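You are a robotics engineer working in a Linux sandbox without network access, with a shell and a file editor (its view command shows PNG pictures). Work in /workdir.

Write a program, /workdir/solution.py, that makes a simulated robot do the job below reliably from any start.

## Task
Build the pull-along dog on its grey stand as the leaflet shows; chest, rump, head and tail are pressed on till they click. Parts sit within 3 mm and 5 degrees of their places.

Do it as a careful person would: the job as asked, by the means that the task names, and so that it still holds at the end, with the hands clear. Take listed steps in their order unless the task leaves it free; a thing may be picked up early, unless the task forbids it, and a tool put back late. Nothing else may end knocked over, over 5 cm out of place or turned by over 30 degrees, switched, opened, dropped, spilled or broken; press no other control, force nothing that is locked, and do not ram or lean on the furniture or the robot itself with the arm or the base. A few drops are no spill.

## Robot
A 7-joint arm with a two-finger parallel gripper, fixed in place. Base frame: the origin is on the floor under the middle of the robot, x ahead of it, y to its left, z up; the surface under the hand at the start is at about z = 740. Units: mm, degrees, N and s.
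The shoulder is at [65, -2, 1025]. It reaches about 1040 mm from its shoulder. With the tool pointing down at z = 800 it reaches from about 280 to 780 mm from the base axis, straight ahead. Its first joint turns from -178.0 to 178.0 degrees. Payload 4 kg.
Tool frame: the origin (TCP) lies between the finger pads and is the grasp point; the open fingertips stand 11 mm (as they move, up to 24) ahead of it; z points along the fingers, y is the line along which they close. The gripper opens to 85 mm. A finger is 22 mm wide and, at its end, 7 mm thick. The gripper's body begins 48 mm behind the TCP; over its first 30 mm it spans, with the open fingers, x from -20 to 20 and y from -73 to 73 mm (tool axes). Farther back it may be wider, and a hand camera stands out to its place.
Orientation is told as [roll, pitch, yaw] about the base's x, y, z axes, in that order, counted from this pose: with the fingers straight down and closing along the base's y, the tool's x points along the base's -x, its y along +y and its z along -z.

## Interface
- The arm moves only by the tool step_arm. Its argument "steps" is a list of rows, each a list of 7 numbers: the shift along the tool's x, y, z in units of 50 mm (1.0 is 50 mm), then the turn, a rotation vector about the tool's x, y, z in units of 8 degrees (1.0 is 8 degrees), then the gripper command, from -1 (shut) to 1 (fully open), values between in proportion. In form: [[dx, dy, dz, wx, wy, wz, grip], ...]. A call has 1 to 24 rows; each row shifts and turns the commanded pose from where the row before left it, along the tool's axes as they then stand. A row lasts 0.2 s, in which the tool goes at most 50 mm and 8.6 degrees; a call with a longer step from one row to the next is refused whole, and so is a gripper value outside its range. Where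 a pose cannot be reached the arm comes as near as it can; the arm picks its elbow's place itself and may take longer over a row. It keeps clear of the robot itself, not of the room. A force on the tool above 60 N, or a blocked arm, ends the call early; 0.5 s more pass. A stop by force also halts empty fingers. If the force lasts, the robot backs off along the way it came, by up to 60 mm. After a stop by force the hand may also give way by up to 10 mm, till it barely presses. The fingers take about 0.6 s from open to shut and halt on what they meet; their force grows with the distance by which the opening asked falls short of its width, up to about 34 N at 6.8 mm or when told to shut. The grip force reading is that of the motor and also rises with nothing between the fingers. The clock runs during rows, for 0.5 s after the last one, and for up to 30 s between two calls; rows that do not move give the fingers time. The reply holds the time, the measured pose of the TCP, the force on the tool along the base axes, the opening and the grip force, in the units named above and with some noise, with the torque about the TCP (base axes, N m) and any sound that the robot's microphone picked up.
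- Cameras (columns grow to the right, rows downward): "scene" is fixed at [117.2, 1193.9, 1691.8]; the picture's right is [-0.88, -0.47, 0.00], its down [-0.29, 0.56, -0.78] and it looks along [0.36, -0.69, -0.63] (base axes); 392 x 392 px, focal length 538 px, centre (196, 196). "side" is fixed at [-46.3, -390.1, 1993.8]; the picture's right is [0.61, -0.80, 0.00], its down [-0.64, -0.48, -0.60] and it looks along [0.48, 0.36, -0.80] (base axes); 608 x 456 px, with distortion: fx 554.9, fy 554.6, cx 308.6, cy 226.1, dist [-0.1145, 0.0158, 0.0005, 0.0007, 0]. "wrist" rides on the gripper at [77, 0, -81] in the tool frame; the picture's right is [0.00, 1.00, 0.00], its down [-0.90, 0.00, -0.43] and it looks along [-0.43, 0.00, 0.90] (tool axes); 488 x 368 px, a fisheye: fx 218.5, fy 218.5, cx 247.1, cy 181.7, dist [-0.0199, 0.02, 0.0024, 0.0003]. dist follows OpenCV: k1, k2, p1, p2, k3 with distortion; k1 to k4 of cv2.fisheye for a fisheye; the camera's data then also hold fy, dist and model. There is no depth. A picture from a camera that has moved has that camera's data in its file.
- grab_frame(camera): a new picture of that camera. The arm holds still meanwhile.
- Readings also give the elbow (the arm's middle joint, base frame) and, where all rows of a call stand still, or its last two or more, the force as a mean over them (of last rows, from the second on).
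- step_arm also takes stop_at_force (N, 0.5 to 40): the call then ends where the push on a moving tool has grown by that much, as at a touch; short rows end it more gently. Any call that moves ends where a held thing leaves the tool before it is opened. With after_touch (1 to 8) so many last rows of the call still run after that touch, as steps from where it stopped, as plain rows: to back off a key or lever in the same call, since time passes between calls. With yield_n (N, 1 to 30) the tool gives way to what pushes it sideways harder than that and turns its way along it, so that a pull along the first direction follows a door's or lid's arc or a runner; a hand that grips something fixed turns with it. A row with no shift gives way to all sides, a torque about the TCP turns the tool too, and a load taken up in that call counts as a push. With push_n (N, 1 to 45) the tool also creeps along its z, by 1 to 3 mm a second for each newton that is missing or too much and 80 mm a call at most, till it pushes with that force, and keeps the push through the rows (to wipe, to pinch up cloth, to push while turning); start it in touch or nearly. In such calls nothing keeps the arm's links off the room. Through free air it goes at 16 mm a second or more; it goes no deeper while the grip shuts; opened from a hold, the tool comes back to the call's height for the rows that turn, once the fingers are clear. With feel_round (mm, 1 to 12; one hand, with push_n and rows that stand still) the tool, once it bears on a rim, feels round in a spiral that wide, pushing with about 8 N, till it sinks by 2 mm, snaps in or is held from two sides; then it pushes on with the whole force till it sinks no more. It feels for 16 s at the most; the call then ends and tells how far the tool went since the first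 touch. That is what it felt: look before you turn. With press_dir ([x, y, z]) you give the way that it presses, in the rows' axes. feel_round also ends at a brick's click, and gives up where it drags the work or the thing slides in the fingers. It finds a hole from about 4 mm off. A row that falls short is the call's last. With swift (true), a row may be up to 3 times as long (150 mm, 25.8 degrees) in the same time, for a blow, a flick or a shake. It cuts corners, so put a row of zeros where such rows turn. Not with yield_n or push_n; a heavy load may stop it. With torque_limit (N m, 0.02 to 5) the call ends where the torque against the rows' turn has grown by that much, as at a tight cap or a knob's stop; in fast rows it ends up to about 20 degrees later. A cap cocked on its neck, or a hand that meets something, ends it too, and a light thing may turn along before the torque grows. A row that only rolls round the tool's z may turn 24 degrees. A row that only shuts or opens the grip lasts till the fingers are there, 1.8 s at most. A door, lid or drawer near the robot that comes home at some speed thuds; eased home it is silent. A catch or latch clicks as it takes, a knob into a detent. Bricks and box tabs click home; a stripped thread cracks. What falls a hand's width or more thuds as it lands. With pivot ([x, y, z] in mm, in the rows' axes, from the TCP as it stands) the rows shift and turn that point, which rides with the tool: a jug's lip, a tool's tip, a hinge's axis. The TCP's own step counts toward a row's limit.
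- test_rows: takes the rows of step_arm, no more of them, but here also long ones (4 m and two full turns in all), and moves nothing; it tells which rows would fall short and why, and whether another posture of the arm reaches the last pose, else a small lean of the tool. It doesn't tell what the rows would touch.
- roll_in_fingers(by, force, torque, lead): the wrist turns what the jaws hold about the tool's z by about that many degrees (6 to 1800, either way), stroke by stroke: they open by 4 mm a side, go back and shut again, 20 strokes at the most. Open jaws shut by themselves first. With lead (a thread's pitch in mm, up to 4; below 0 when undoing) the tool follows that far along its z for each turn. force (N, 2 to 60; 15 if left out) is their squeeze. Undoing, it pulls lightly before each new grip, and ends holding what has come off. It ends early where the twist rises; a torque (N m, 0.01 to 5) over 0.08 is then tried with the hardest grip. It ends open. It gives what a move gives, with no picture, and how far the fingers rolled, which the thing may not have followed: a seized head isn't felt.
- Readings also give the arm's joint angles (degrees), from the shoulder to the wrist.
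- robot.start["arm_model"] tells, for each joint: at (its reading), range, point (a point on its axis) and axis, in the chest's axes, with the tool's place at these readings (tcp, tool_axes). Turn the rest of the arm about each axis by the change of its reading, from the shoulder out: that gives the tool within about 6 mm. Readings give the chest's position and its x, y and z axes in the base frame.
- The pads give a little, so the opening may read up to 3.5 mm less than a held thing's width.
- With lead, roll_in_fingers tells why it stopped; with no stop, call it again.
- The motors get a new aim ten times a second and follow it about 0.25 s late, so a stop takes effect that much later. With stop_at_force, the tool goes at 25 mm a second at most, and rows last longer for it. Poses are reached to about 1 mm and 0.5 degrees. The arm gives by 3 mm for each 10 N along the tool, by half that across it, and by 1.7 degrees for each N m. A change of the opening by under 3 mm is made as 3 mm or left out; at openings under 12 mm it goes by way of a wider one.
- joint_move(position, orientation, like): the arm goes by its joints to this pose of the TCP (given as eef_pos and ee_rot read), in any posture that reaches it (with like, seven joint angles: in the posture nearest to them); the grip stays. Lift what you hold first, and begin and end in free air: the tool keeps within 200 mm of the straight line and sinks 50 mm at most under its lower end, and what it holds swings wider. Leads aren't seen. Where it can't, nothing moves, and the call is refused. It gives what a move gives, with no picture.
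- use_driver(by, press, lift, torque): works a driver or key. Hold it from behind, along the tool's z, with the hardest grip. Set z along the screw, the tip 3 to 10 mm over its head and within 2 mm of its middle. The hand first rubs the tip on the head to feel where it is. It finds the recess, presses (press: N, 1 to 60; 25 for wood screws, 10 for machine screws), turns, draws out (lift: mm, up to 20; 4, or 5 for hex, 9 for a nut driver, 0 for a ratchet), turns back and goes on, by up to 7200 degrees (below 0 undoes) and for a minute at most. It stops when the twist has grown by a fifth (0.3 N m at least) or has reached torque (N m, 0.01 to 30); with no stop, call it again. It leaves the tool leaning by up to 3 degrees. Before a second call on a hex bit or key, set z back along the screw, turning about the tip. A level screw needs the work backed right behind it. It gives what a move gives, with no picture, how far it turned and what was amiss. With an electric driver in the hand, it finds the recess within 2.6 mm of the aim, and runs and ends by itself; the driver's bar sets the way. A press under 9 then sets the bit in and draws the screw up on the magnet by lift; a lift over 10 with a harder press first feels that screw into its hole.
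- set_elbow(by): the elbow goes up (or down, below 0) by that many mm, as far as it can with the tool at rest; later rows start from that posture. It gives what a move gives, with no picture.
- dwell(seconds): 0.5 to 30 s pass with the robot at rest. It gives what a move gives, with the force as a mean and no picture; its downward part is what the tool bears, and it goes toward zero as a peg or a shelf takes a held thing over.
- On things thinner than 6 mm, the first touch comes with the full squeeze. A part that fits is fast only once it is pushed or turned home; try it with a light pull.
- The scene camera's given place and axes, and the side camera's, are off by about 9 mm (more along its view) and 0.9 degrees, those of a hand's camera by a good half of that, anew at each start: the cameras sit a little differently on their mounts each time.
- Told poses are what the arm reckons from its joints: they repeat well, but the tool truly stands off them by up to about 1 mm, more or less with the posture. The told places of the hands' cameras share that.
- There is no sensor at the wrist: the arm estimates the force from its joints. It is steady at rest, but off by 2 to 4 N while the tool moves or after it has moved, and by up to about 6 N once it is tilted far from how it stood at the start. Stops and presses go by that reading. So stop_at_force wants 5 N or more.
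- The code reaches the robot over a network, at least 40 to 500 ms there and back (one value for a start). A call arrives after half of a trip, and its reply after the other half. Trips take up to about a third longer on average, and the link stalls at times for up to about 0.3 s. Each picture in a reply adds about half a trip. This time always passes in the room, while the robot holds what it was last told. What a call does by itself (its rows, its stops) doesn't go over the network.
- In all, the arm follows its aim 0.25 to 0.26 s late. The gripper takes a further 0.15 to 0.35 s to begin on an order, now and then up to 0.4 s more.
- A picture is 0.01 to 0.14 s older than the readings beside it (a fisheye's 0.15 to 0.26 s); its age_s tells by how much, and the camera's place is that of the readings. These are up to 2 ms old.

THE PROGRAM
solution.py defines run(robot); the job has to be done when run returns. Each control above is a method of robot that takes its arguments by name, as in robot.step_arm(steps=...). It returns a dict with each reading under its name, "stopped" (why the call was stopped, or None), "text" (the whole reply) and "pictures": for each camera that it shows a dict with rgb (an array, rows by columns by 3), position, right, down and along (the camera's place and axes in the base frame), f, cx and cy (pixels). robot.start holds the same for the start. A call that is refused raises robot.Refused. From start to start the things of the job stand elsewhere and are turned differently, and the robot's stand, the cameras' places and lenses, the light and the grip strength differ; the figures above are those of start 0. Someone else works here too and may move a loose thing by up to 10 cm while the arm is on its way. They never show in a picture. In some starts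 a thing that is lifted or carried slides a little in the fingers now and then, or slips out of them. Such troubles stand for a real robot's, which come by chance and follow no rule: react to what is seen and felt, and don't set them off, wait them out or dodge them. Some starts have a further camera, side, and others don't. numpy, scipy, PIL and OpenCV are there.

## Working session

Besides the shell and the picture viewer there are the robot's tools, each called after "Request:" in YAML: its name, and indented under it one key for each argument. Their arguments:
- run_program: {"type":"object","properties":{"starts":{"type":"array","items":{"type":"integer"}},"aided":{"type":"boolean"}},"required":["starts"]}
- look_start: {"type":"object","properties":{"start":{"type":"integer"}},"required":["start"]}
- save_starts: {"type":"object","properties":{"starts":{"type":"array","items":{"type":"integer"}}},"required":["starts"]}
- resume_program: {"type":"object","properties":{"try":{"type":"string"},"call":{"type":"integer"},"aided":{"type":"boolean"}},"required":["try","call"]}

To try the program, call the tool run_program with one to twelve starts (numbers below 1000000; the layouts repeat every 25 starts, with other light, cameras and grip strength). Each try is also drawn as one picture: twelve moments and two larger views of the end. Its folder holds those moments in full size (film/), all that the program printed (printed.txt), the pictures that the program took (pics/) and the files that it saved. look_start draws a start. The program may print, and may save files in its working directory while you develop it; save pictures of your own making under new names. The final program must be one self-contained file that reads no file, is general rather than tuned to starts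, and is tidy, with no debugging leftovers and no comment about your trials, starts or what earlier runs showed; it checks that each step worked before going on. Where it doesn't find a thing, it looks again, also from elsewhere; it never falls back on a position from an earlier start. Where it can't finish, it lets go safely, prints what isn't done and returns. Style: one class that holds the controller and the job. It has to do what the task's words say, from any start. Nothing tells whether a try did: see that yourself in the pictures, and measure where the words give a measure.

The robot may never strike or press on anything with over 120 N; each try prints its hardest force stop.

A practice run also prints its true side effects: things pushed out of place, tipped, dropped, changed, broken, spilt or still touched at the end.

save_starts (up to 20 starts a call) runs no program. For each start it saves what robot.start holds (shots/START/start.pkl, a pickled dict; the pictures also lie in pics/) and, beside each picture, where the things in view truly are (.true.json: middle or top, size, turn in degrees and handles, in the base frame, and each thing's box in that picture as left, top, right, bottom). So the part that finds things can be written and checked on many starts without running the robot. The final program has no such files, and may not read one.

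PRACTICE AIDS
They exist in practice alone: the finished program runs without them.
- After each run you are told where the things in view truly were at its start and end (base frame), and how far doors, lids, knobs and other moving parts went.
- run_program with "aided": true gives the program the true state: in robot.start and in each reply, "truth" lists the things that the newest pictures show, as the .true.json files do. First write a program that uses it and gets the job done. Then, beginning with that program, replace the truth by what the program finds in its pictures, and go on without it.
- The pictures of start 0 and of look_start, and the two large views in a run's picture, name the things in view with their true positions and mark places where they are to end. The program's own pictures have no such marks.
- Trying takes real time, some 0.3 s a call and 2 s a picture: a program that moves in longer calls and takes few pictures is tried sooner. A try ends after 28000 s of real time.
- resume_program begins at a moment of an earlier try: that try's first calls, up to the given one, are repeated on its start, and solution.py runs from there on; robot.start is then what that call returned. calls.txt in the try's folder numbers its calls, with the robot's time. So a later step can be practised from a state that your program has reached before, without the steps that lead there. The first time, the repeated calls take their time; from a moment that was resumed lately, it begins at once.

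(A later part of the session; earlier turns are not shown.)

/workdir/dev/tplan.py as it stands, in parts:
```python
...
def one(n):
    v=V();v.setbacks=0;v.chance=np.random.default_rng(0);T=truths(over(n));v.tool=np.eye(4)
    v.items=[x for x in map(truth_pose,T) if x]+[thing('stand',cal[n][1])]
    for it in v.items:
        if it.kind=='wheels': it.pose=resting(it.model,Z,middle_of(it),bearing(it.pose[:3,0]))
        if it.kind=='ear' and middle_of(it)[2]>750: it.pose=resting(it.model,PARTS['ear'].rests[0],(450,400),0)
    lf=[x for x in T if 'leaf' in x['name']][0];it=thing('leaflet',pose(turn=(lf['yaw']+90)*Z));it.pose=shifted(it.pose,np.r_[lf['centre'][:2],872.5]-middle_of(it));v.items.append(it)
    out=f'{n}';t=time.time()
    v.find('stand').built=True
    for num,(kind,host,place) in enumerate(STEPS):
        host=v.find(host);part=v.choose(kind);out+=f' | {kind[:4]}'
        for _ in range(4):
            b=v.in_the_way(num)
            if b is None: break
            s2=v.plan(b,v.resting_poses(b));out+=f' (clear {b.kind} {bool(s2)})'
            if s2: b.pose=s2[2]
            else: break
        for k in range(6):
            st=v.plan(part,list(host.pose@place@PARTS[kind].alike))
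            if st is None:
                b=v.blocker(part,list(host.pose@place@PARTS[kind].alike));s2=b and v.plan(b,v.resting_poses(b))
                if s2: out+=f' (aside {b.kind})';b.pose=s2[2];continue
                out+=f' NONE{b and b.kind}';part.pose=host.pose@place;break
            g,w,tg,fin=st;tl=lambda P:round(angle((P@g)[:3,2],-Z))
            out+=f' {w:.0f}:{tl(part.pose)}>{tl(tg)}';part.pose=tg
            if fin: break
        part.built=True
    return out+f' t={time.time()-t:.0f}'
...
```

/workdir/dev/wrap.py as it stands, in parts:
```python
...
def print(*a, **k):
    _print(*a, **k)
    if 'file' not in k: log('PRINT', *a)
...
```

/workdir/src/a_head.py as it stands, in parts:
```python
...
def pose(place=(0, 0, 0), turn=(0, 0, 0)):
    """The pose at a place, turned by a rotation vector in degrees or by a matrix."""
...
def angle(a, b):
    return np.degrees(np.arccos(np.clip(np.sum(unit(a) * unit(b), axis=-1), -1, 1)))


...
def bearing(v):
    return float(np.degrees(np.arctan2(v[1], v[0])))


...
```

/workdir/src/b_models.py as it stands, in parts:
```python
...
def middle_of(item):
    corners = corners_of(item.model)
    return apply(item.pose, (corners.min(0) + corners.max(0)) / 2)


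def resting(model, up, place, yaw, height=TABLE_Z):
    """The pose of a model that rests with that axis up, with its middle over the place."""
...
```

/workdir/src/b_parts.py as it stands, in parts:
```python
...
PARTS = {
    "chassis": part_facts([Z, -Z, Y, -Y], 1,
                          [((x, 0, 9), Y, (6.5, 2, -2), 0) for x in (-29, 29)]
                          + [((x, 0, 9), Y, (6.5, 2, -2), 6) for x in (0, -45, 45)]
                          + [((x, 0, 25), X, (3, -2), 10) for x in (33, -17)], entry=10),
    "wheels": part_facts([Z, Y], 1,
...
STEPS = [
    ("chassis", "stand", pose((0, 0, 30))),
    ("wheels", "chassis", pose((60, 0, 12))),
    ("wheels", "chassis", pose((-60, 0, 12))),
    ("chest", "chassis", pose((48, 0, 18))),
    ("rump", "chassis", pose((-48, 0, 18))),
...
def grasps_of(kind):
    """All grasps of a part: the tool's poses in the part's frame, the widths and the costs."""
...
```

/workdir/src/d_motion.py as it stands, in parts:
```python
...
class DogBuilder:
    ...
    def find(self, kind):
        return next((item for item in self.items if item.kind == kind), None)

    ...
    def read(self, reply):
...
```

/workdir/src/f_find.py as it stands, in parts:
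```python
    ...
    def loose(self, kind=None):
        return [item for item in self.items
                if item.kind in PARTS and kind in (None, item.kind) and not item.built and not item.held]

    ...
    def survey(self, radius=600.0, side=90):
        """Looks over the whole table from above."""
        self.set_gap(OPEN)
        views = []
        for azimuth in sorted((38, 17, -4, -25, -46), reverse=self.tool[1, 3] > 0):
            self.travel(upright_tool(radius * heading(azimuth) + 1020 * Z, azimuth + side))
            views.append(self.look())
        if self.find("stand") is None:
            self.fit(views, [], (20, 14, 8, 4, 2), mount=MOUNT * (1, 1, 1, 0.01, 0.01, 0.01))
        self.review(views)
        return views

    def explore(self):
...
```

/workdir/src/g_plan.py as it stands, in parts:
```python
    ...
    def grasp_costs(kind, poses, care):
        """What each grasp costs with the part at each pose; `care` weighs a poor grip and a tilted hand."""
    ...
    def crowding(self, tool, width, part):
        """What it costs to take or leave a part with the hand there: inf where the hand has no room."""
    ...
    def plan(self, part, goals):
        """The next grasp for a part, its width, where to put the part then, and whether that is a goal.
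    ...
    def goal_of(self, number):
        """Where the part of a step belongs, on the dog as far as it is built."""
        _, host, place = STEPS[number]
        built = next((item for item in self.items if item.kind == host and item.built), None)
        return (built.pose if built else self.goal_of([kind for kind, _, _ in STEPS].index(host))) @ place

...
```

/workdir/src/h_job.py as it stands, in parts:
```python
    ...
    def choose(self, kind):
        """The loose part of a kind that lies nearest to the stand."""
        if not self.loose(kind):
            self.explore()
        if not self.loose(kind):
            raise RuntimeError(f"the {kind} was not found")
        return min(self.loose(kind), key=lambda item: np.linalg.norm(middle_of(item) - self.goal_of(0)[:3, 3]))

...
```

Request:
run_program:
  starts: [109,108,103]
  aided: true

```text
start 109: the program ran to its end; ended at 844 s after 520 calls; force stops 0; side effects: none; picture: runs/014_start109/film.png
truly, at the start (base frame, mm): toy chassis middle [521.0, 280.0, 755.0], turned 75.0 degrees; pair of toy wheels middle [656.0, 199.0, 762.0], turned -96.0 degrees; pair of toy wheels middle [649.0, 421.0, 762.0], turned -98.0 degrees; toy collar middle [518.0, 545.0, 745.0], turned 156.0 degrees; toy ear middle [751.0, -184.0, 746.0], turned -101.0 degrees; toy ear middle [700.0, -178.0, 746.0], turned -117.0 degrees; toy dog chest middle [500.0, -48.0, 760.0], turned -83.0 degrees; spotted toy rump middle [405.0, -251.0, 762.0], turned 72.0 degrees; toy dog head middle [509.0, 103.0, 761.0], turned 131.0 degrees; toy tail middle [610.0, -367.0, 811.0], turned -116.0 degrees; peg block middle [632.0, -322.0, 765.0], turned -116.0 degrees
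truly, at the end (base frame, mm): toy chassis middle [600.0, 104.0, 785.0], turned -90.0 degrees; pair of toy wheels middle [601.0, 36.0, 782.0], turned -90.0 degrees; pair of toy wheels middle [601.0, 156.0, 782.0], turned -90.0 degrees; toy collar middle [600.0, 163.0, 837.0], turned 80.0 degrees; toy ear middle [439.0, -185.0, 751.0], turned -53.0 degrees; toy ear middle [585.0, 158.0, 871.0], turned -88.0 degrees; toy dog chest middle [600.0, 143.0, 823.0], turned -90.0 degrees; spotted toy rump middle [600.0, 47.0, 810.0], turned -89.0 degrees; toy dog head middle [600.0, 183.0, 865.0], turned -89.0 degrees; toy tail middle [610.0, -367.0, 811.0], turned -116.0 degrees; peg block middle [632.0, -322.0, 765.0], turned -116.0 degrees
The ear: a move was stopped: stopped in row 7: the held thing left the tool; the commanded pose is now the measured one
The ear: there is no grasp for the ear
The ear: there is no grasp for the ear
The ear: there is no grasp for the ear
The ear: there is no grasp for the ear
The ear: there is no grasp for the ear
The ear: there is no grasp for the ear
Not done: ear, tail

start 108: the program ran to its end; ended at 655 s after 432 calls; force stops 0; side effects: none; picture: runs/014_start108/film.png
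truly, at the start (base frame, mm): toy chassis middle [491.0, 215.0, 755.0], turned -49.0 degrees; pair of toy wheels middle [721.0, 206.0, 762.0], turned -108.0 degrees; pair of toy wheels middle [667.0, 361.0, 762.0], turned -104.0 degrees; toy collar middle [557.0, 354.0, 745.0], turned -24.0 degrees; toy ear middle [548.0, 18.0, 746.0], turned 141.0 degrees; toy ear middle [622.0, -413.0, 746.0], turned 133.0 degrees; toy dog chest middle [394.0, -292.0, 760.0], turned -131.0 degrees; spotted toy rump middle [409.0, -132.0, 762.0], turned 78.0 degrees; toy dog head middle [636.0, -100.0, 761.0], turned -84.0 degrees; toy tail middle [641.0, -295.0, 811.0], turned -68.0 degrees
truly, at the end (base frame, mm): toy chassis middle [650.0, 54.0, 785.0], turned -90.0 degrees; pair of toy wheels middle [651.0, 105.0, 782.0], turned -91.0 degrees; pair of toy wheels middle [650.0, -15.0, 782.0], turned -90.0 degrees; toy collar middle [650.0, 113.0, 837.0], turned -135.0 degrees; toy ear middle [635.0, 109.0, 871.0], turned -90.0 degrees; toy ear middle [666.0, 109.0, 870.0], turned 90.0 degrees; toy dog chest middle [650.0, 93.0, 823.0], turned -90.0 degrees; spotted toy rump middle [650.0, -3.0, 810.0], turned -91.0 degrees; toy dog head middle [651.0, 134.0, 863.0], turned -91.0 degrees; toy tail middle [650.0, -21.0, 853.0], turned -59.0 degrees; peg block middle [623.0, -248.0, 765.0], turned -68.0 degrees
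The chest: a move was stopped: stopped in row 8: the held thing left the tool; the commanded pose is now the measured one
The ear: the arm fell short of its aim
The dog is built.

start 103: the program ran to its end; ended at 775 s after 393 calls; force stops 0; side effects: none; picture: runs/014_start103/film.png
truly, at the start (base frame, mm): toy chassis middle [483.0, 288.0, 755.0], turned 167.0 degrees; pair of toy wheels middle [675.0, 270.0, 762.0], turned -89.0 degrees; pair of toy wheels middle [678.0, 342.0, 762.0], turned -90.0 degrees; toy collar middle [552.0, 414.0, 745.0], turned 143.0 degrees; toy ear middle [507.0, -57.0, 746.0], turned 85.0 degrees; toy ear middle [664.0, 68.0, 746.0], turned -175.0 degrees; toy dog chest middle [644.0, -11.0, 760.0], turned -175.0 degrees; spotted toy rump middle [454.0, -216.0, 762.0], turned -117.0 degrees; toy dog head middle [777.0, -212.0, 761.0], turned 120.0 degrees; toy tail middle [587.0, -267.0, 811.0], turned -116.0 degrees
truly, at the end (base frame, mm): toy chassis middle [600.0, 154.0, 785.0], turned -89.0 degrees; pair of toy wheels middle [599.0, 205.0, 782.0], turned -89.0 degrees; pair of toy wheels middle [602.0, 85.0, 782.0], turned -89.0 degrees; toy collar middle [599.0, 212.0, 837.0], turned 44.0 degrees; toy ear middle [614.0, 208.0, 870.0], turned 90.0 degrees; toy ear middle [583.0, 209.0, 870.0], turned -90.0 degrees; toy dog chest middle [599.0, 193.0, 823.0], turned -88.0 degrees; spotted toy rump middle [601.0, 97.0, 810.0], turned -89.0 degrees; toy dog head middle [599.0, 233.0, 863.0], turned -91.0 degrees; toy tail middle [602.0, 79.0, 853.0], turned 119.0 degrees; peg block middle [609.0, -222.0, 765.0], turned -116.0 degrees; pull-along dog leaflet middle [876.0, 226.0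, 873.0], turned -103.0 degrees
The dog is built.
```

```bash
cd /workdir; cp -r src /tmp/src014; sed -n '/mount_part 6/,$p' runs/014_start109/log.txt | cut -c1-220 | grep -v " shot " | head -90
```

```text
[299 470s] mount_part 6
[299 470s]   plan head@[508.9 102.4 761.3] e=0.79 a=0.87 w40 tip[ 0  0 11] tilt 0>0 final=True
[305 482s]   reidentify [v] head@[509.2 102.2 761.3] e=0.86 a=0.95 -> head@[509.2 102.2 761.3] e=0.86 a=0.95 0.5s
[305 482s] take head@[509.2 102.2 761.3] e=0.86 a=0.95 T[ 0  0 34] 40.20
[312 491s]    held [-0.3 -1.2 -0.6] [-0.3 -0.  -0.7] 0.8
[312 491s] insert 6 T[0 0 0]
[318 506s]    held [2.2 0.7 0.4] [0.2 0.5 0.4] 0.77
[321 508s]    held [-0.1  0.1 -0.2] [0.  0.1 0. ] 0.76
[322 511s]     step_arm6 {'stop_at_force': 7} p=[600.0, 164.5, 880.8] F=[-2.1, -1.3, -0.7] gap=40.2 gf=32.9 stopped in row 6: TOUCH
[322 511s]    proud [-0.2 -0.5  5. ]
[323 523s]     step_arm5 {'push_n': 10, 'press_dir': [0.01, -0.0, 1.0], 'feel_round': 4} p=[603.5, 165.1, 878.2] F=[-1.5, -3.3, -0.5] gap=40.2 gf=32.7 the tool went since the first touch: [3.2, 0.6, -2.7] | heard: snap |
[325 524s]    held [0.6 0.1 0. ] [-0.   0.1 -0.1] 0.73
[328 529s] mount_part 7
[328 529s]   plan ear@[ 700.6 -179.2  745.9] e=0.77 a=0.78 w20 tip[0 1 4] tilt 13>13 final=False
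[333 539s]   reidentify [v] ear@[ 700.2 -177.8  745.8] e=0.98 a=0.91 -> ear@[ 700.2 -177.8  745.8] e=0.98 a=0.91 0.5s
[333 539s] take ear@[ 700.2 -177.8  745.8] e=0.98 a=0.91 T[ 0 24 10] 20.40
[340 549s]    held [-0.5  0.3 -0.1] [-0.1  0.2  0. ] 0.47
[340 549s] put_down T[ 502 -169  748]
[344 556s]    held [0.4 0.  0.3] [-0.1 -0.1  0. ] 0.79
[349 564s]   plan ear@[ 502.1 -153.5  746.1] e=0.98 a=0.91 w19 tip[0 2 3] tilt 47>15 final=True
[354 571s]   reidentify [v] ear@[ 501.4 -153.9  745.8] e=0.84 a=0.73 -> ear@[ 501.4 -153.9  745.8] e=0.84 a=0.73 0.4s
[354 571s] take ear@[ 501.4 -153.9  745.8] e=0.84 a=0.73 T[ 0  8 26] 19.15
[361 581s]    held [-0.4 -0.1 -0.3] [-0.   0.2 -0.1] 0.53
[361 581s] insert 7 T[0 0 0]
[366 591s]    held [-0.1  0.1 -0.1] [ 0.1  0.1 -0. ] 0.64
[369 594s]    held [0.5 0.1 0.1] [ 0.1 -0.2 -0. ] 0.34
[370 596s]    proud [ 1.  -0.9  2.1]
[372 597s]    held [-0.4  0.1 -0.1] [ 0.1  0.2 -0. ] 0.29
[372 597s]    proud [ 0.7 -0.8  2.1]
[377 604s]    seat [ 0.9 -1.9 -0. ] [ 1.6 -2.6  1.4] 0.9
[377 604s] mount_part 8
[377 604s]   plan ear@[ 751.5 -183.8  745.9] e=0.75 a=0.78 w20 tip[ 0 -1  3] tilt 13>13 final=False
[382 613s]   reidentify [v] ear@[ 751.6 -182.6  745.9] e=0.62 a=0.85 -> ear@[ 751.6 -182.6  745.9] e=0.62 a=0.85 0.4s
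[382 613s]   review gone tail@[ 611.  -367.8  810.5] e=0.83 a=0.64 new missing ['tail']
[382 613s]   plan ear@[ 751.6 -182.6  745.9] e=0.62 a=0.85 w20 tip[ 0 -1  3] tilt 13>13 final=False
[387 619s]   reidentify [v] ear@[ 751.4 -182.4  745.9] e=0.62 a=0.87 -> ear@[ 751.4 -182.4  745.9] e=0.62 a=0.87 0.4s
[387 619s] take ear@[ 751.4 -182.4  745.9] e=0.62 a=0.87 T[ 0 23 10] 20.40
[394 629s]    held [-0.7  0.  -0.2] [-0.   0.5  0. ] 0.23
[394 629s] put_down T[ 440 -264  748]
[396 636s]     step_arm7 {} p=[449.0, -266.3, 862.6] F=[-1.2, -1.0, 2.2] gap=0.0 gf=25.3 stopped in row 7: the held thing left the tool; the commanded pose is now the measured one
[396 636s] PRINT The ear: a move was stopped: stopped in row 7: the held thing left the tool; the commanded pose is now the measured one
[396 636s] recover
[399 641s] mount_part 8
[399 641s] explore
[399 641s] survey 600 90
[422 677s]   review gone new tail@[ 611.2 -367.9  810.9] e=0.89 a=0.69 ear@[ 439.3 -186.4  750.9] e=0.83 a=0.70 missing []
[422 677s]   plan ear@[ 439.3 -186.4  750.9] e=0.83 a=0.70 NONE
[422 677s] inspect ear@[ 439.3 -186.4  750.9] e=0.83 a=0.70
[436 702s]   reidentify [v v v] ear@[ 439.8 -185.9  751.4] e=0.84 a=0.79 -> ear@[ 439.7 -185.8  751.5] e=0.85 a=0.79 3.1s
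[436 702s] PRINT The ear: there is no grasp for the ear
[436 702s] recover
[439 709s] mount_part 8
[439 709s]   plan ear@[ 439.7 -185.8  751.5] e=0.85 a=0.79 NONE
[439 709s] inspect ear@[ 439.7 -185.8  751.5] e=0.85 a=0.79
[452 727s]   reidentify [v v v] ear@[ 439.9 -185.8  751.6] e=0.85 a=0.78 -> ear@[ 439.9 -185.9  751.7] e=0.86 a=0.78 4.0s
[452 727s] PRINT The ear: there is no grasp for the ear
[452 727s] recover
[455 736s] mount_part 8
[455 736s]   plan ear@[ 439.9 -185.9  751.7] e=0.86 a=0.78 NONE
[455 736s] inspect ear@[ 439.9 -185.9  751.7] e=0.86 a=0.78
[469 756s]   reidentify [v v v] ear@[ 439.9 -185.6  751.6] e=0.87 a=0.78 -> ear@[ 439.9 -185.6  751.6] e=0.87 a=0.78 3.2s
[469 756s] PRINT The ear: there is no grasp for the ear
[469 756s] recover
[472 763s] mount_part 8
[472 763s]   plan ear@[ 439.9 -185.6  751.6] e=0.87 a=0.78 NONE
[472 763s] inspect ear@[ 439.9 -185.6  751.6] e=0.87 a=0.78
[485 782s]   reidentify [v v v] ear@[ 439.8 -185.8  751.4] e=0.87 a=0.78 -> ear@[ 439.8 -185.9  751.5] e=0.88 a=0.78 2.9s
[485 782s] PRINT The ear: there is no grasp for the ear
[485 782s] recover
[488 789s] mount_part 8
[488 789s]   plan ear@[ 439.8 -185.9  751.5] e=0.88 a=0.78 NONE
[488 789s] inspect ear@[ 439.8 -185.9  751.5] e=0.88 a=0.78
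[502 810s]   reidentify [v v v] ear@[ 439.7 -185.8  751.4] e=0.86 a=0.78 -> ear@[ 439.7 -185.8  751.4] e=0.86 a=0.78 3.5s
[502 810s] PRINT The ear: there is no grasp for the ear
[502 810s] recover
[505 817s] mount_part 8
[505 817s]   plan ear@[ 439.7 -185.8  751.4] e=0.86 a=0.78 NONE
[505 817s] inspect ear@[ 439.7 -185.8  751.4] e=0.86 a=0.78
[518 836s]   reidentify [v v v] ear@[ 439.8 -185.8  751.6] e=0.85 a=0.78 -> ear@[ 439.8 -185.8  751.6] e=0.85 a=0.78 3.6s
[518 836s] PRINT The ear: there is no grasp for the ear
[520 844s] PRINT Not done: ear, tail
[520 844s] mount [-0.2  1.8  0.9] [-0.2 -0.2 -0.6] cpu 79.019032282
[520 844s] items stand@[600.2  94.5 760.8] leaflet@[863.3 116.5 872.3] chassis@[599.9 104.5 785.3] wheels@[600.3 155.  782.3] wheels@[600.   35.1 782.3] chest@[599.9 143.3 823.3] rump@[599.8  47.3 810.3] collar@[599.8 16
```

View /workdir/runs/014_start108/film.png

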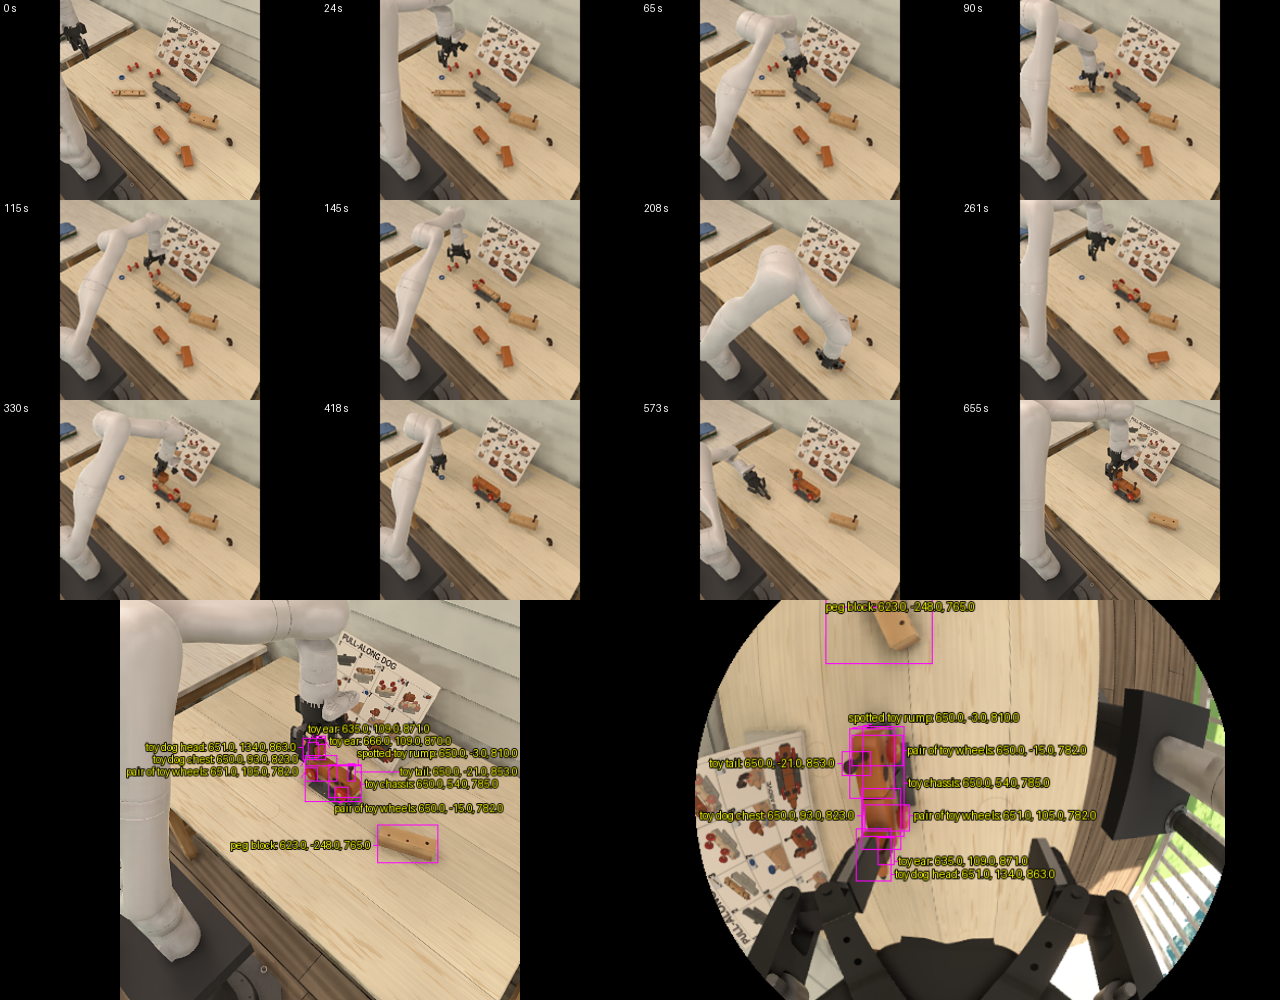

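```bash
cd /workdir; grep -B7 -A7 "PRINT The chest" runs/014_start108/log.txt | cut -c1-200 | grep -v " shot "; grep -B9 -A3 "PRINT The ear" runs/014_start108/log.txt | cut -c1-200; for s in 108 103; do echo; grep -E "insert|proud|seat|step_arm|off " runs/014_start$s/log.txt | sed -E 's/^\[[0-9]+ [0-9]+s\] *//; s/step_arm[0-9]+ //; s/p=\[[^]]*\]//; s/gap=[0-9.]* gf=[0-9.]*//; s/.press_dir.: \[[^]]*\]//; s/the tool went since the first touch/went/; s/stopped in row [0-9]+: //; s/; the commanded.*//; s/ T\[0 0 0\]//; s/F=\[[^,]*,[^,]*, /Fz=[/; s/it sank and bears again, or is held from two sides/sank/;s/.stop_at_force.: //' | tr '\n' ' ' | sed 's/insert/\ninsert/g' | tr -s ' '; done
```

```text
[150 223s]   reidentify [v] chest@[ 399.8 -343.2  759.6] e=0.83 a=0.86 -> chest@[ 399.8 -343.2  759.6] e=0.83 a=0.86 0.5s
[150 223s] take chest@[ 399.8 -343.2  759.6] e=0.83 a=0.86 T[ 20 -12  74] 13.80
[157 233s]    held [-0.9 -0.1 -0.9] [ 0.1 -0.9  0.4] 0.89
[157 233s] put_down T[ 396 -344  740]
[158 235s]     step_arm22 {} p=[378.9, -333.6, 844.3] F=[-0.8, -1.6, -0.6] gap=0.0 gf=17.3 stopped in row 8: the held thing left the tool; the commanded pose is now the measured one
[158 235s] PRINT The chest: a move was stopped: stopped in row 8: the held thing left the tool; the commanded pose is now the measured one
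[158 235s] recover
[161 240s] mount_part 3
[161 240s] explore
[161 240s] survey 600 90
[351 541s]    shot 66 q [-70  90 -32  21 -26  91 111]
[351 541s]   reidentify [v] ear@[ 623.2 -411.7  745.7] e=0.94 a=0.86 -> ear@[ 623.2 -411.7  745.7] e=0.94 a=0.86 0.4s
[351 541s] take ear@[ 623.2 -411.7  745.7] e=0.94 a=0.86 T[ 0  2 27] 18.53
[358 550s]    shot 67 q [-68  87 -33  27 -27  86 110]
[358 550s]    held [ 0.1 -0.2 -0.1] [ 0.1 -0.  -0.1] 0.82
[358 550s] insert 8 T[0 0 0]
[361 559s]    off [-0.9 -0.3  5.6] [ 0.2 -0.  -0.3] [ 10.3  46.9  -0.2  53.5   0.5  79.9 -11.7]
[362 560s]    off [-1.5 -0.5  5.3] [ 0.  -0.5  0.1] [ 10.1  46.4  -0.3  54.4   0.5  78.8 -11.3]
[363 561s]    off [-1.1  0.1  5.1] [ 0.  -0.5 -0. ] [ 10.1  46.4  -0.3  54.5   0.5  78.7 -11.5]
[363 561s] PRINT The ear: the arm fell short of its aim
[363 561s] recover
[364 562s] put_down T[464 202 748]
[369 572s]    shot 68 q [  63   76   31   58   12   96 -136]


insert 0 proud [ 0.4 -0.6 -0.2] proud [-0. -0.3 0.1] seat [ 0.2 -0.5 0.4] [-0.2 -0.1 0.3] 0.9 
insert 1 {7} Fz=[0.3] TOUCH proud [ 0.4 -0.4 1. ] proud [ 0.3 -0.7 1.1] seat [-0. -1.1 2.3] [ 1. 1.7 -0.6] 0.68 
insert 2 proud [0.6 0.2 0.4] proud [0.4 0.7 0.3] seat [0.6 2. 1.7] [-0.5 1. -0.1] 0.7 {} Fz=[-0.6] the held thing left the tool 
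insert 3 {7} Fz=[1.2] TOUCH proud [ 0.2 -0.6 10.5] {'push_n': 10, , 'feel_round': 4} Fz=[0.6] went: [0.1, 1.7, -12.5] | heard: snap | sank 
insert 4 {7} Fz=[-0.5] TOUCH proud [ 0.2 -0.1 9.2] {'push_n': 10, , 'feel_round': 4} Fz=[0.8] went: [-1.6, 0.3, -1.1] | heard: snap | sank 
insert 5 {7} Fz=[0.2] TOUCH proud [ 1.3 0.5 21.8] {'push_n': 10, , 'feel_round': 4} Fz=[0.9] went: [-1.3, 0.7, -22.7] | sank proud [-0.7 0.6 -1. ] seat [-0.1 0.5 -0.5] [-0.2 -2.1 -0.1] 0.87 
insert 6 {7} Fz=[0.2] TOUCH proud [0.1 0.1 5.3] {'push_n': 10, , 'feel_round': 4} Fz=[0.4] went: [0.9, -0.4, -3.2] | heard: snap | sank 
insert 7 {7} Fz=[1.2] TOUCH proud [-0.5 -0.8 2.1] proud [ 0.1 -0.3 2.5] seat [ 1. -0.1 -1.1] [ 0.5 -5.7 0.5] 0.85 
insert 8 off [-0.9 -0.3 5.6] [ 0.2 -0. -0.3] [ 10.3 46.9 -0.2 53.5 0.5 79.9 -11.7] off [-1.5 -0.5 5.3] [ 0. -0.5 0.1] [ 10.1 46.4 -0.3 54.4 0.5 78.8 -11.3] off [-1.1 0.1 5.1] [ 0. -0.5 -0. ] [ 10.1 46.4 -0.3 54.5 0.5 78.7 -11.5] 
insert 8 off [-0.9 -0.2 5.7] [-0.4 -0.5 -0.1] [ 9.2 45.2 -1.7 57. 0.9 76.2 -11.6] off [ 1.6 0.4 -7.4] [ 0. 0.6 -0.1] [ 9.4 46.3 -1.6 57.2 0.9 76.1 -11.7] proud [0.9 0.3 0.6] proud [1.2 0.3 0.2] seat [ 0.5 -0.1 1.5] [ 0.7 1.5 -1. ] 0.8 
insert 9 proud [0.9 0.6 0.6] proud [0.9 0.6 0.6] {'push_n': 18, } Fz=[13.0] heard: snap 

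insert 0 proud [ 0.3 0.5 -0.3] proud [0.1 0.2 0.3] seat [ 0.6 0.1 -0.1] [ 0.1 0.6 -0.3] 0.96 
insert 1 proud [-0.1 -0.2 1.2] proud [ 0.2 -0. 1.5] seat [-0.2 -0.2 1.6] [ 0.7 -0.7 -1.1] 0.7 
insert 2 {7} Fz=[2.1] TOUCH proud [ 0.6 -0.3 1.7] proud [ 0.4 -0.7 1.8] seat [-0.2 -0.6 1.9] [-2. -0.8 -1. ] 0.63 
insert 3 proud [0.6 0.5 0.1] proud [0.6 0.5 0.1] {'push_n': 18, } Fz=[17.1] heard: snap 
insert 4 proud [ 0.1 0.1 -0.2] proud [ 0.1 0.1 -0.2] {'push_n': 18, } Fz=[17.0] heard: snap 
insert 5 {7} Fz=[1.5] TOUCH proud [ 0.4 0. 23.3] {'push_n': 10, , 'feel_round': 4} Fz=[2.3] went: [-0.5, -0.3, -23.7] | sank proud [0.1 0.4 0.3] seat [0.3 0.1 0.7] [ 0. -2.1 -0.4] 0.89 
insert 6 {7} Fz=[0.8] TOUCH proud [ 0.4 -0.9 14.7] {'push_n': 10, , 'feel_round': 4} Fz=[1.1] went: [-1.3, 0.3, -5.0] | heard: snap | sank 
insert 7 proud [0.1 0.3 1.6] proud [-0.1 0.4 1.4] seat [ 1.1 0.3 -0. ] [-0.4 -1.9 0.1] 0.9 {} Fz=[0.3] out of reach, approached as far as the arm can: row 9 (row 9: joint 6, 7 at its end (1 is at the shoulder); short by 6.0 mm and 4.0 degrees) 
insert 8 {7} Fz=[2.1] TOUCH proud [0.8 0.2 3.5] {'push_n': 10, , 'feel_round': 4} Fz=[8.0] went: [-0.3, -2.1, -1.2] proud [-1.2 -1.1 1.7] seat [-0.7 -1.2 -0.3] [ 1.9 -1.5 -0.9] 0.71 
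insert 9 {7} Fz=[2.5] TOUCH proud [0.4 0.2 2.2] proud [0.4 0.2 2.2] {'push_n': 18, } Fz=[17.8] heard: snap 
```

```bash
cd /workdir; cat > dev/tchain.py <<'E'
src=open('/workdir/dev/tplan.py').read().split("    out=f'{n}'")[0]+"    return v\n"
exec(src)
def job(a):
    num,iu=a;kind=STEPS[num][0];up=PARTS[kind].rests[iu];out=f'{kind} {up.round(1)}'
    for spot,yaw in (((440,-186),-53),((720,330),20),((700,-380),110)):
        v=one(109);v.find('stand').built=True
        for k in range(num):
            p=v.choose(STEPS[k][0]);p.pose=v.goal_of(k);p.built=True
        part=v.choose(kind);v.items=[i for i in v.items if i.built or i is part or i.kind=='leaflet']
        part.pose=resting(part.model,up,spot,yaw);out+=' |'
        for k in range(6):
            st=v.plan(part,list(v.goal_of(num)@PARTS[kind].alike))
            if st is None: out+=' NONE';break
            g,w,tg,fin=st;tl=lambda P:round(angle((P@g)[:3,2],-Z))
            out+=f' {w:.0f}:{tl(part.pose)}>{tl(tg)}'+('' if fin else 'xyz'[np.argmax(abs(tg[2,:3]))]+'-+'[int(tg[2,np.argmax(abs(tg[2,:3]))]>0)]);part.pose=settled(kind,tg) if 'settled' in globals() and not fin else tg
            if fin: break
    return out
import multiprocessing as mp
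nums=[int(a) for a in sys.argv[1:]] or (0,1,3,4,5,6,8,9)
with mp.Pool(2) as p:
    for o in p.imap(job,[(n,i) for n in nums for i in range(len(PARTS[STEPS[n][0]].rests))]): print(o,flush=True)
E
timeout 570 python dev/tchain.py; cat > /tmp/d1.py <<'E'
src=open('/workdir/dev/tplan.py').read().split("    out=f'{n}'")[0]+"    return v\n"
exec(src)
for n,kind in ((101,'ear'),(114,'chest')):
    v=one(n)
    for part in v.loose(kind):
        print(n,middle_of(part),part.pose[:3,:3].round(1).tolist(),[(i.kind,middle_of(i).round().tolist(),round(bearing(i.pose[:3,0]))) for i in v.items if i is not part and np.linalg.norm(middle_of(i)-middle_of(part))<150])
        G,W,C=grasps_of(kind);P=part.pose;c=v.grasp_costs(kind,[P],1)[0]
        print(np.isfinite(c).sum(),[(round(W[g]),round(c[g]),v.crowding(P@G[g],W[g],part)) for g in np.argsort(c)[:8] if np.isfinite(c[g])])
E
python /tmp/d1.py
```

```text
chassis [0. 0. 1.] | 40:0>0 | 40:0>0 | 40:15>15
chassis [-0. -0. -1.] | NONE | NONE | NONE
chassis [0. 1. 0.] | NONE | NONE | NONE
chassis [-0. -1. -0.] | NONE | NONE | NONE
wheels [0. 0. 1.] | 70:0>0 | 70:30>0 | 70:30>0
wheels [0. 1. 0.] | 39:45>45z+ 70:0>0 | NONE | NONE
chest [0. 0. 1.] | 40:0>0 | 40:15>15 | 40:15>15
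chest [0. 1. 0.] | 14:45>45z+ 40:0>0 | 44:15>15y+ 14:60>30 | 44:15>15y+ 14:60>30
chest [-0. -1. -0.] | 14:45>45z+ 40:0>0 | 44:15>15y- 14:45>45z+ 40:0>0 | 14:45>45z+ 40:0>0
chest [1. 0. 0.] | 40:30>60z+ 40:0>0 | 40:60>30z+ 40:0>0 | 40:15>15x+ 40:45>45z+ 40:0>0
chest [-1. -0. -0.] | 40:45>45z+ 40:0>0 | 40:15>15x- 40:60>30 | 40:60>30
chest [ 0.6  0.  -0.8] | 40:4>60x+ 40:45>45z+ 40:0>0 | 40:26>30x+ 40:45>45z+ 40:0>0 | 40:4>60x+ 40:45>45z+ 40:0>0
rump [0. 0. 1.] | 40:0>0 | 40:15>15 | 40:15>15
rump [0. 1. 0.] | 44:45>45x+ 40:60>30 | 44:30>60x- 40:60>30 | 44:30>60x+ 40:60>30
rump [-0. -1. -0.] | 44:45>45x+ 40:60>30 | 44:30>60x- 40:60>30 | 44:30>60x+ 40:60>30
rump [1. 0. 0.] | 40:30>60z+ 40:0>0 | 40:60>30 | 40:15>15x+ 40:60>30
rump [-1. -0. -0.] | 40:30>60z+ 40:0>0 | 40:15>15x- 40:60>30 | 40:60>30
rump [-0. -0. -1.] | 40:30>60x+ 40:60>30 | 40:30>60x- 40:60>30 | 40:30>60x+ 40:60>30
collar [0. 0. 1.] | 38:0>0 | 38:15>15 | 38:15>15
collar [1. 0. 0.] | 38:45>45 | 38:45>45z+ 38:0>0 | 38:60>30
head [0. 0. 1.] | 40:0>0 | 40:15>15 | 40:15>15
head [0. 1. 0.] | 42:45>45x+ 40:60>30 | 42:15>15y+ 42:45>45x+ 40:60>30 | 42:60>30x+ 40:60>30
head [-0. -1. -0.] | 42:45>45x+ 40:60>30 | 42:15>15y- 42:45>45x+ 40:60>30 | 42:60>30x+ 40:60>30
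head [1. 0. 0.] | 40:0>0x+ 40:60>30 | 40:60>30 | 40:15>15x+ 40:60>30
head [-0. -0. -1.] | 40:45>45x+ 40:60>30 | 40:15>15z- 40:60>30x+ 40:60>30 | 40:45>45x+ 40:60>30
ear [0.  0.9 0.5] | 19:47>15 | 35:13>13y+ 19:62>0 | 20:13>13y+ 19:62>0
ear [-0. -1. -0.] | NONE | NONE | NONE
ear [-0. -0. -1.] | NONE | NONE | NONE
ear [1.  0.  0.1] | NONE | NONE | NONE
ear [-1.   0.   0.1] | NONE | NONE | NONE
tail [ 1.  0. -0.] | NONE | NONE | NONE
tail [-0. -0. -1.] | NONE | NONE | NONE
101 [500.  64. 746.] [[1.0, 0.0, -0.0], [-0.1, 0.5, -0.9], [0.0, 0.9, 0.5]] [('chest', [557.0, -69.0, 760.0], 45), ('stand', [600.0, 95.0, 761.0], 90)]
92 [(20, 0, np.float64(0.0)), (20, 0, np.float64(0.0)), (20, 0, np.float64(0.0)), (20, 0, np.float64(0.0)), (20, 1, np.float64(0.0)), (20, 1, np.float64(0.0)), (20, 1, np.float64(0.0)), (20, 1, np.float64(0.0))]
101 [ 667. -211.  746.] [[0.9, -0.2, 0.4], [0.5, 0.4, -0.8], [0.0, 0.9, 0.5]] [('block', [600.0, -272.0, 765.0], 68)]
60 [(20, 0, inf), (20, 0, inf), (20, 0, inf), (20, 0, inf), (20, 1, inf), (20, 1, inf), (20, 1, inf), (20, 1, inf)]
114 [ 768. -453.  760.] [[-0.1, 0.0, 1.0], [-1.0, -0.0, -0.1], [0.0, -1.0, 0.0]] []
0 []
```

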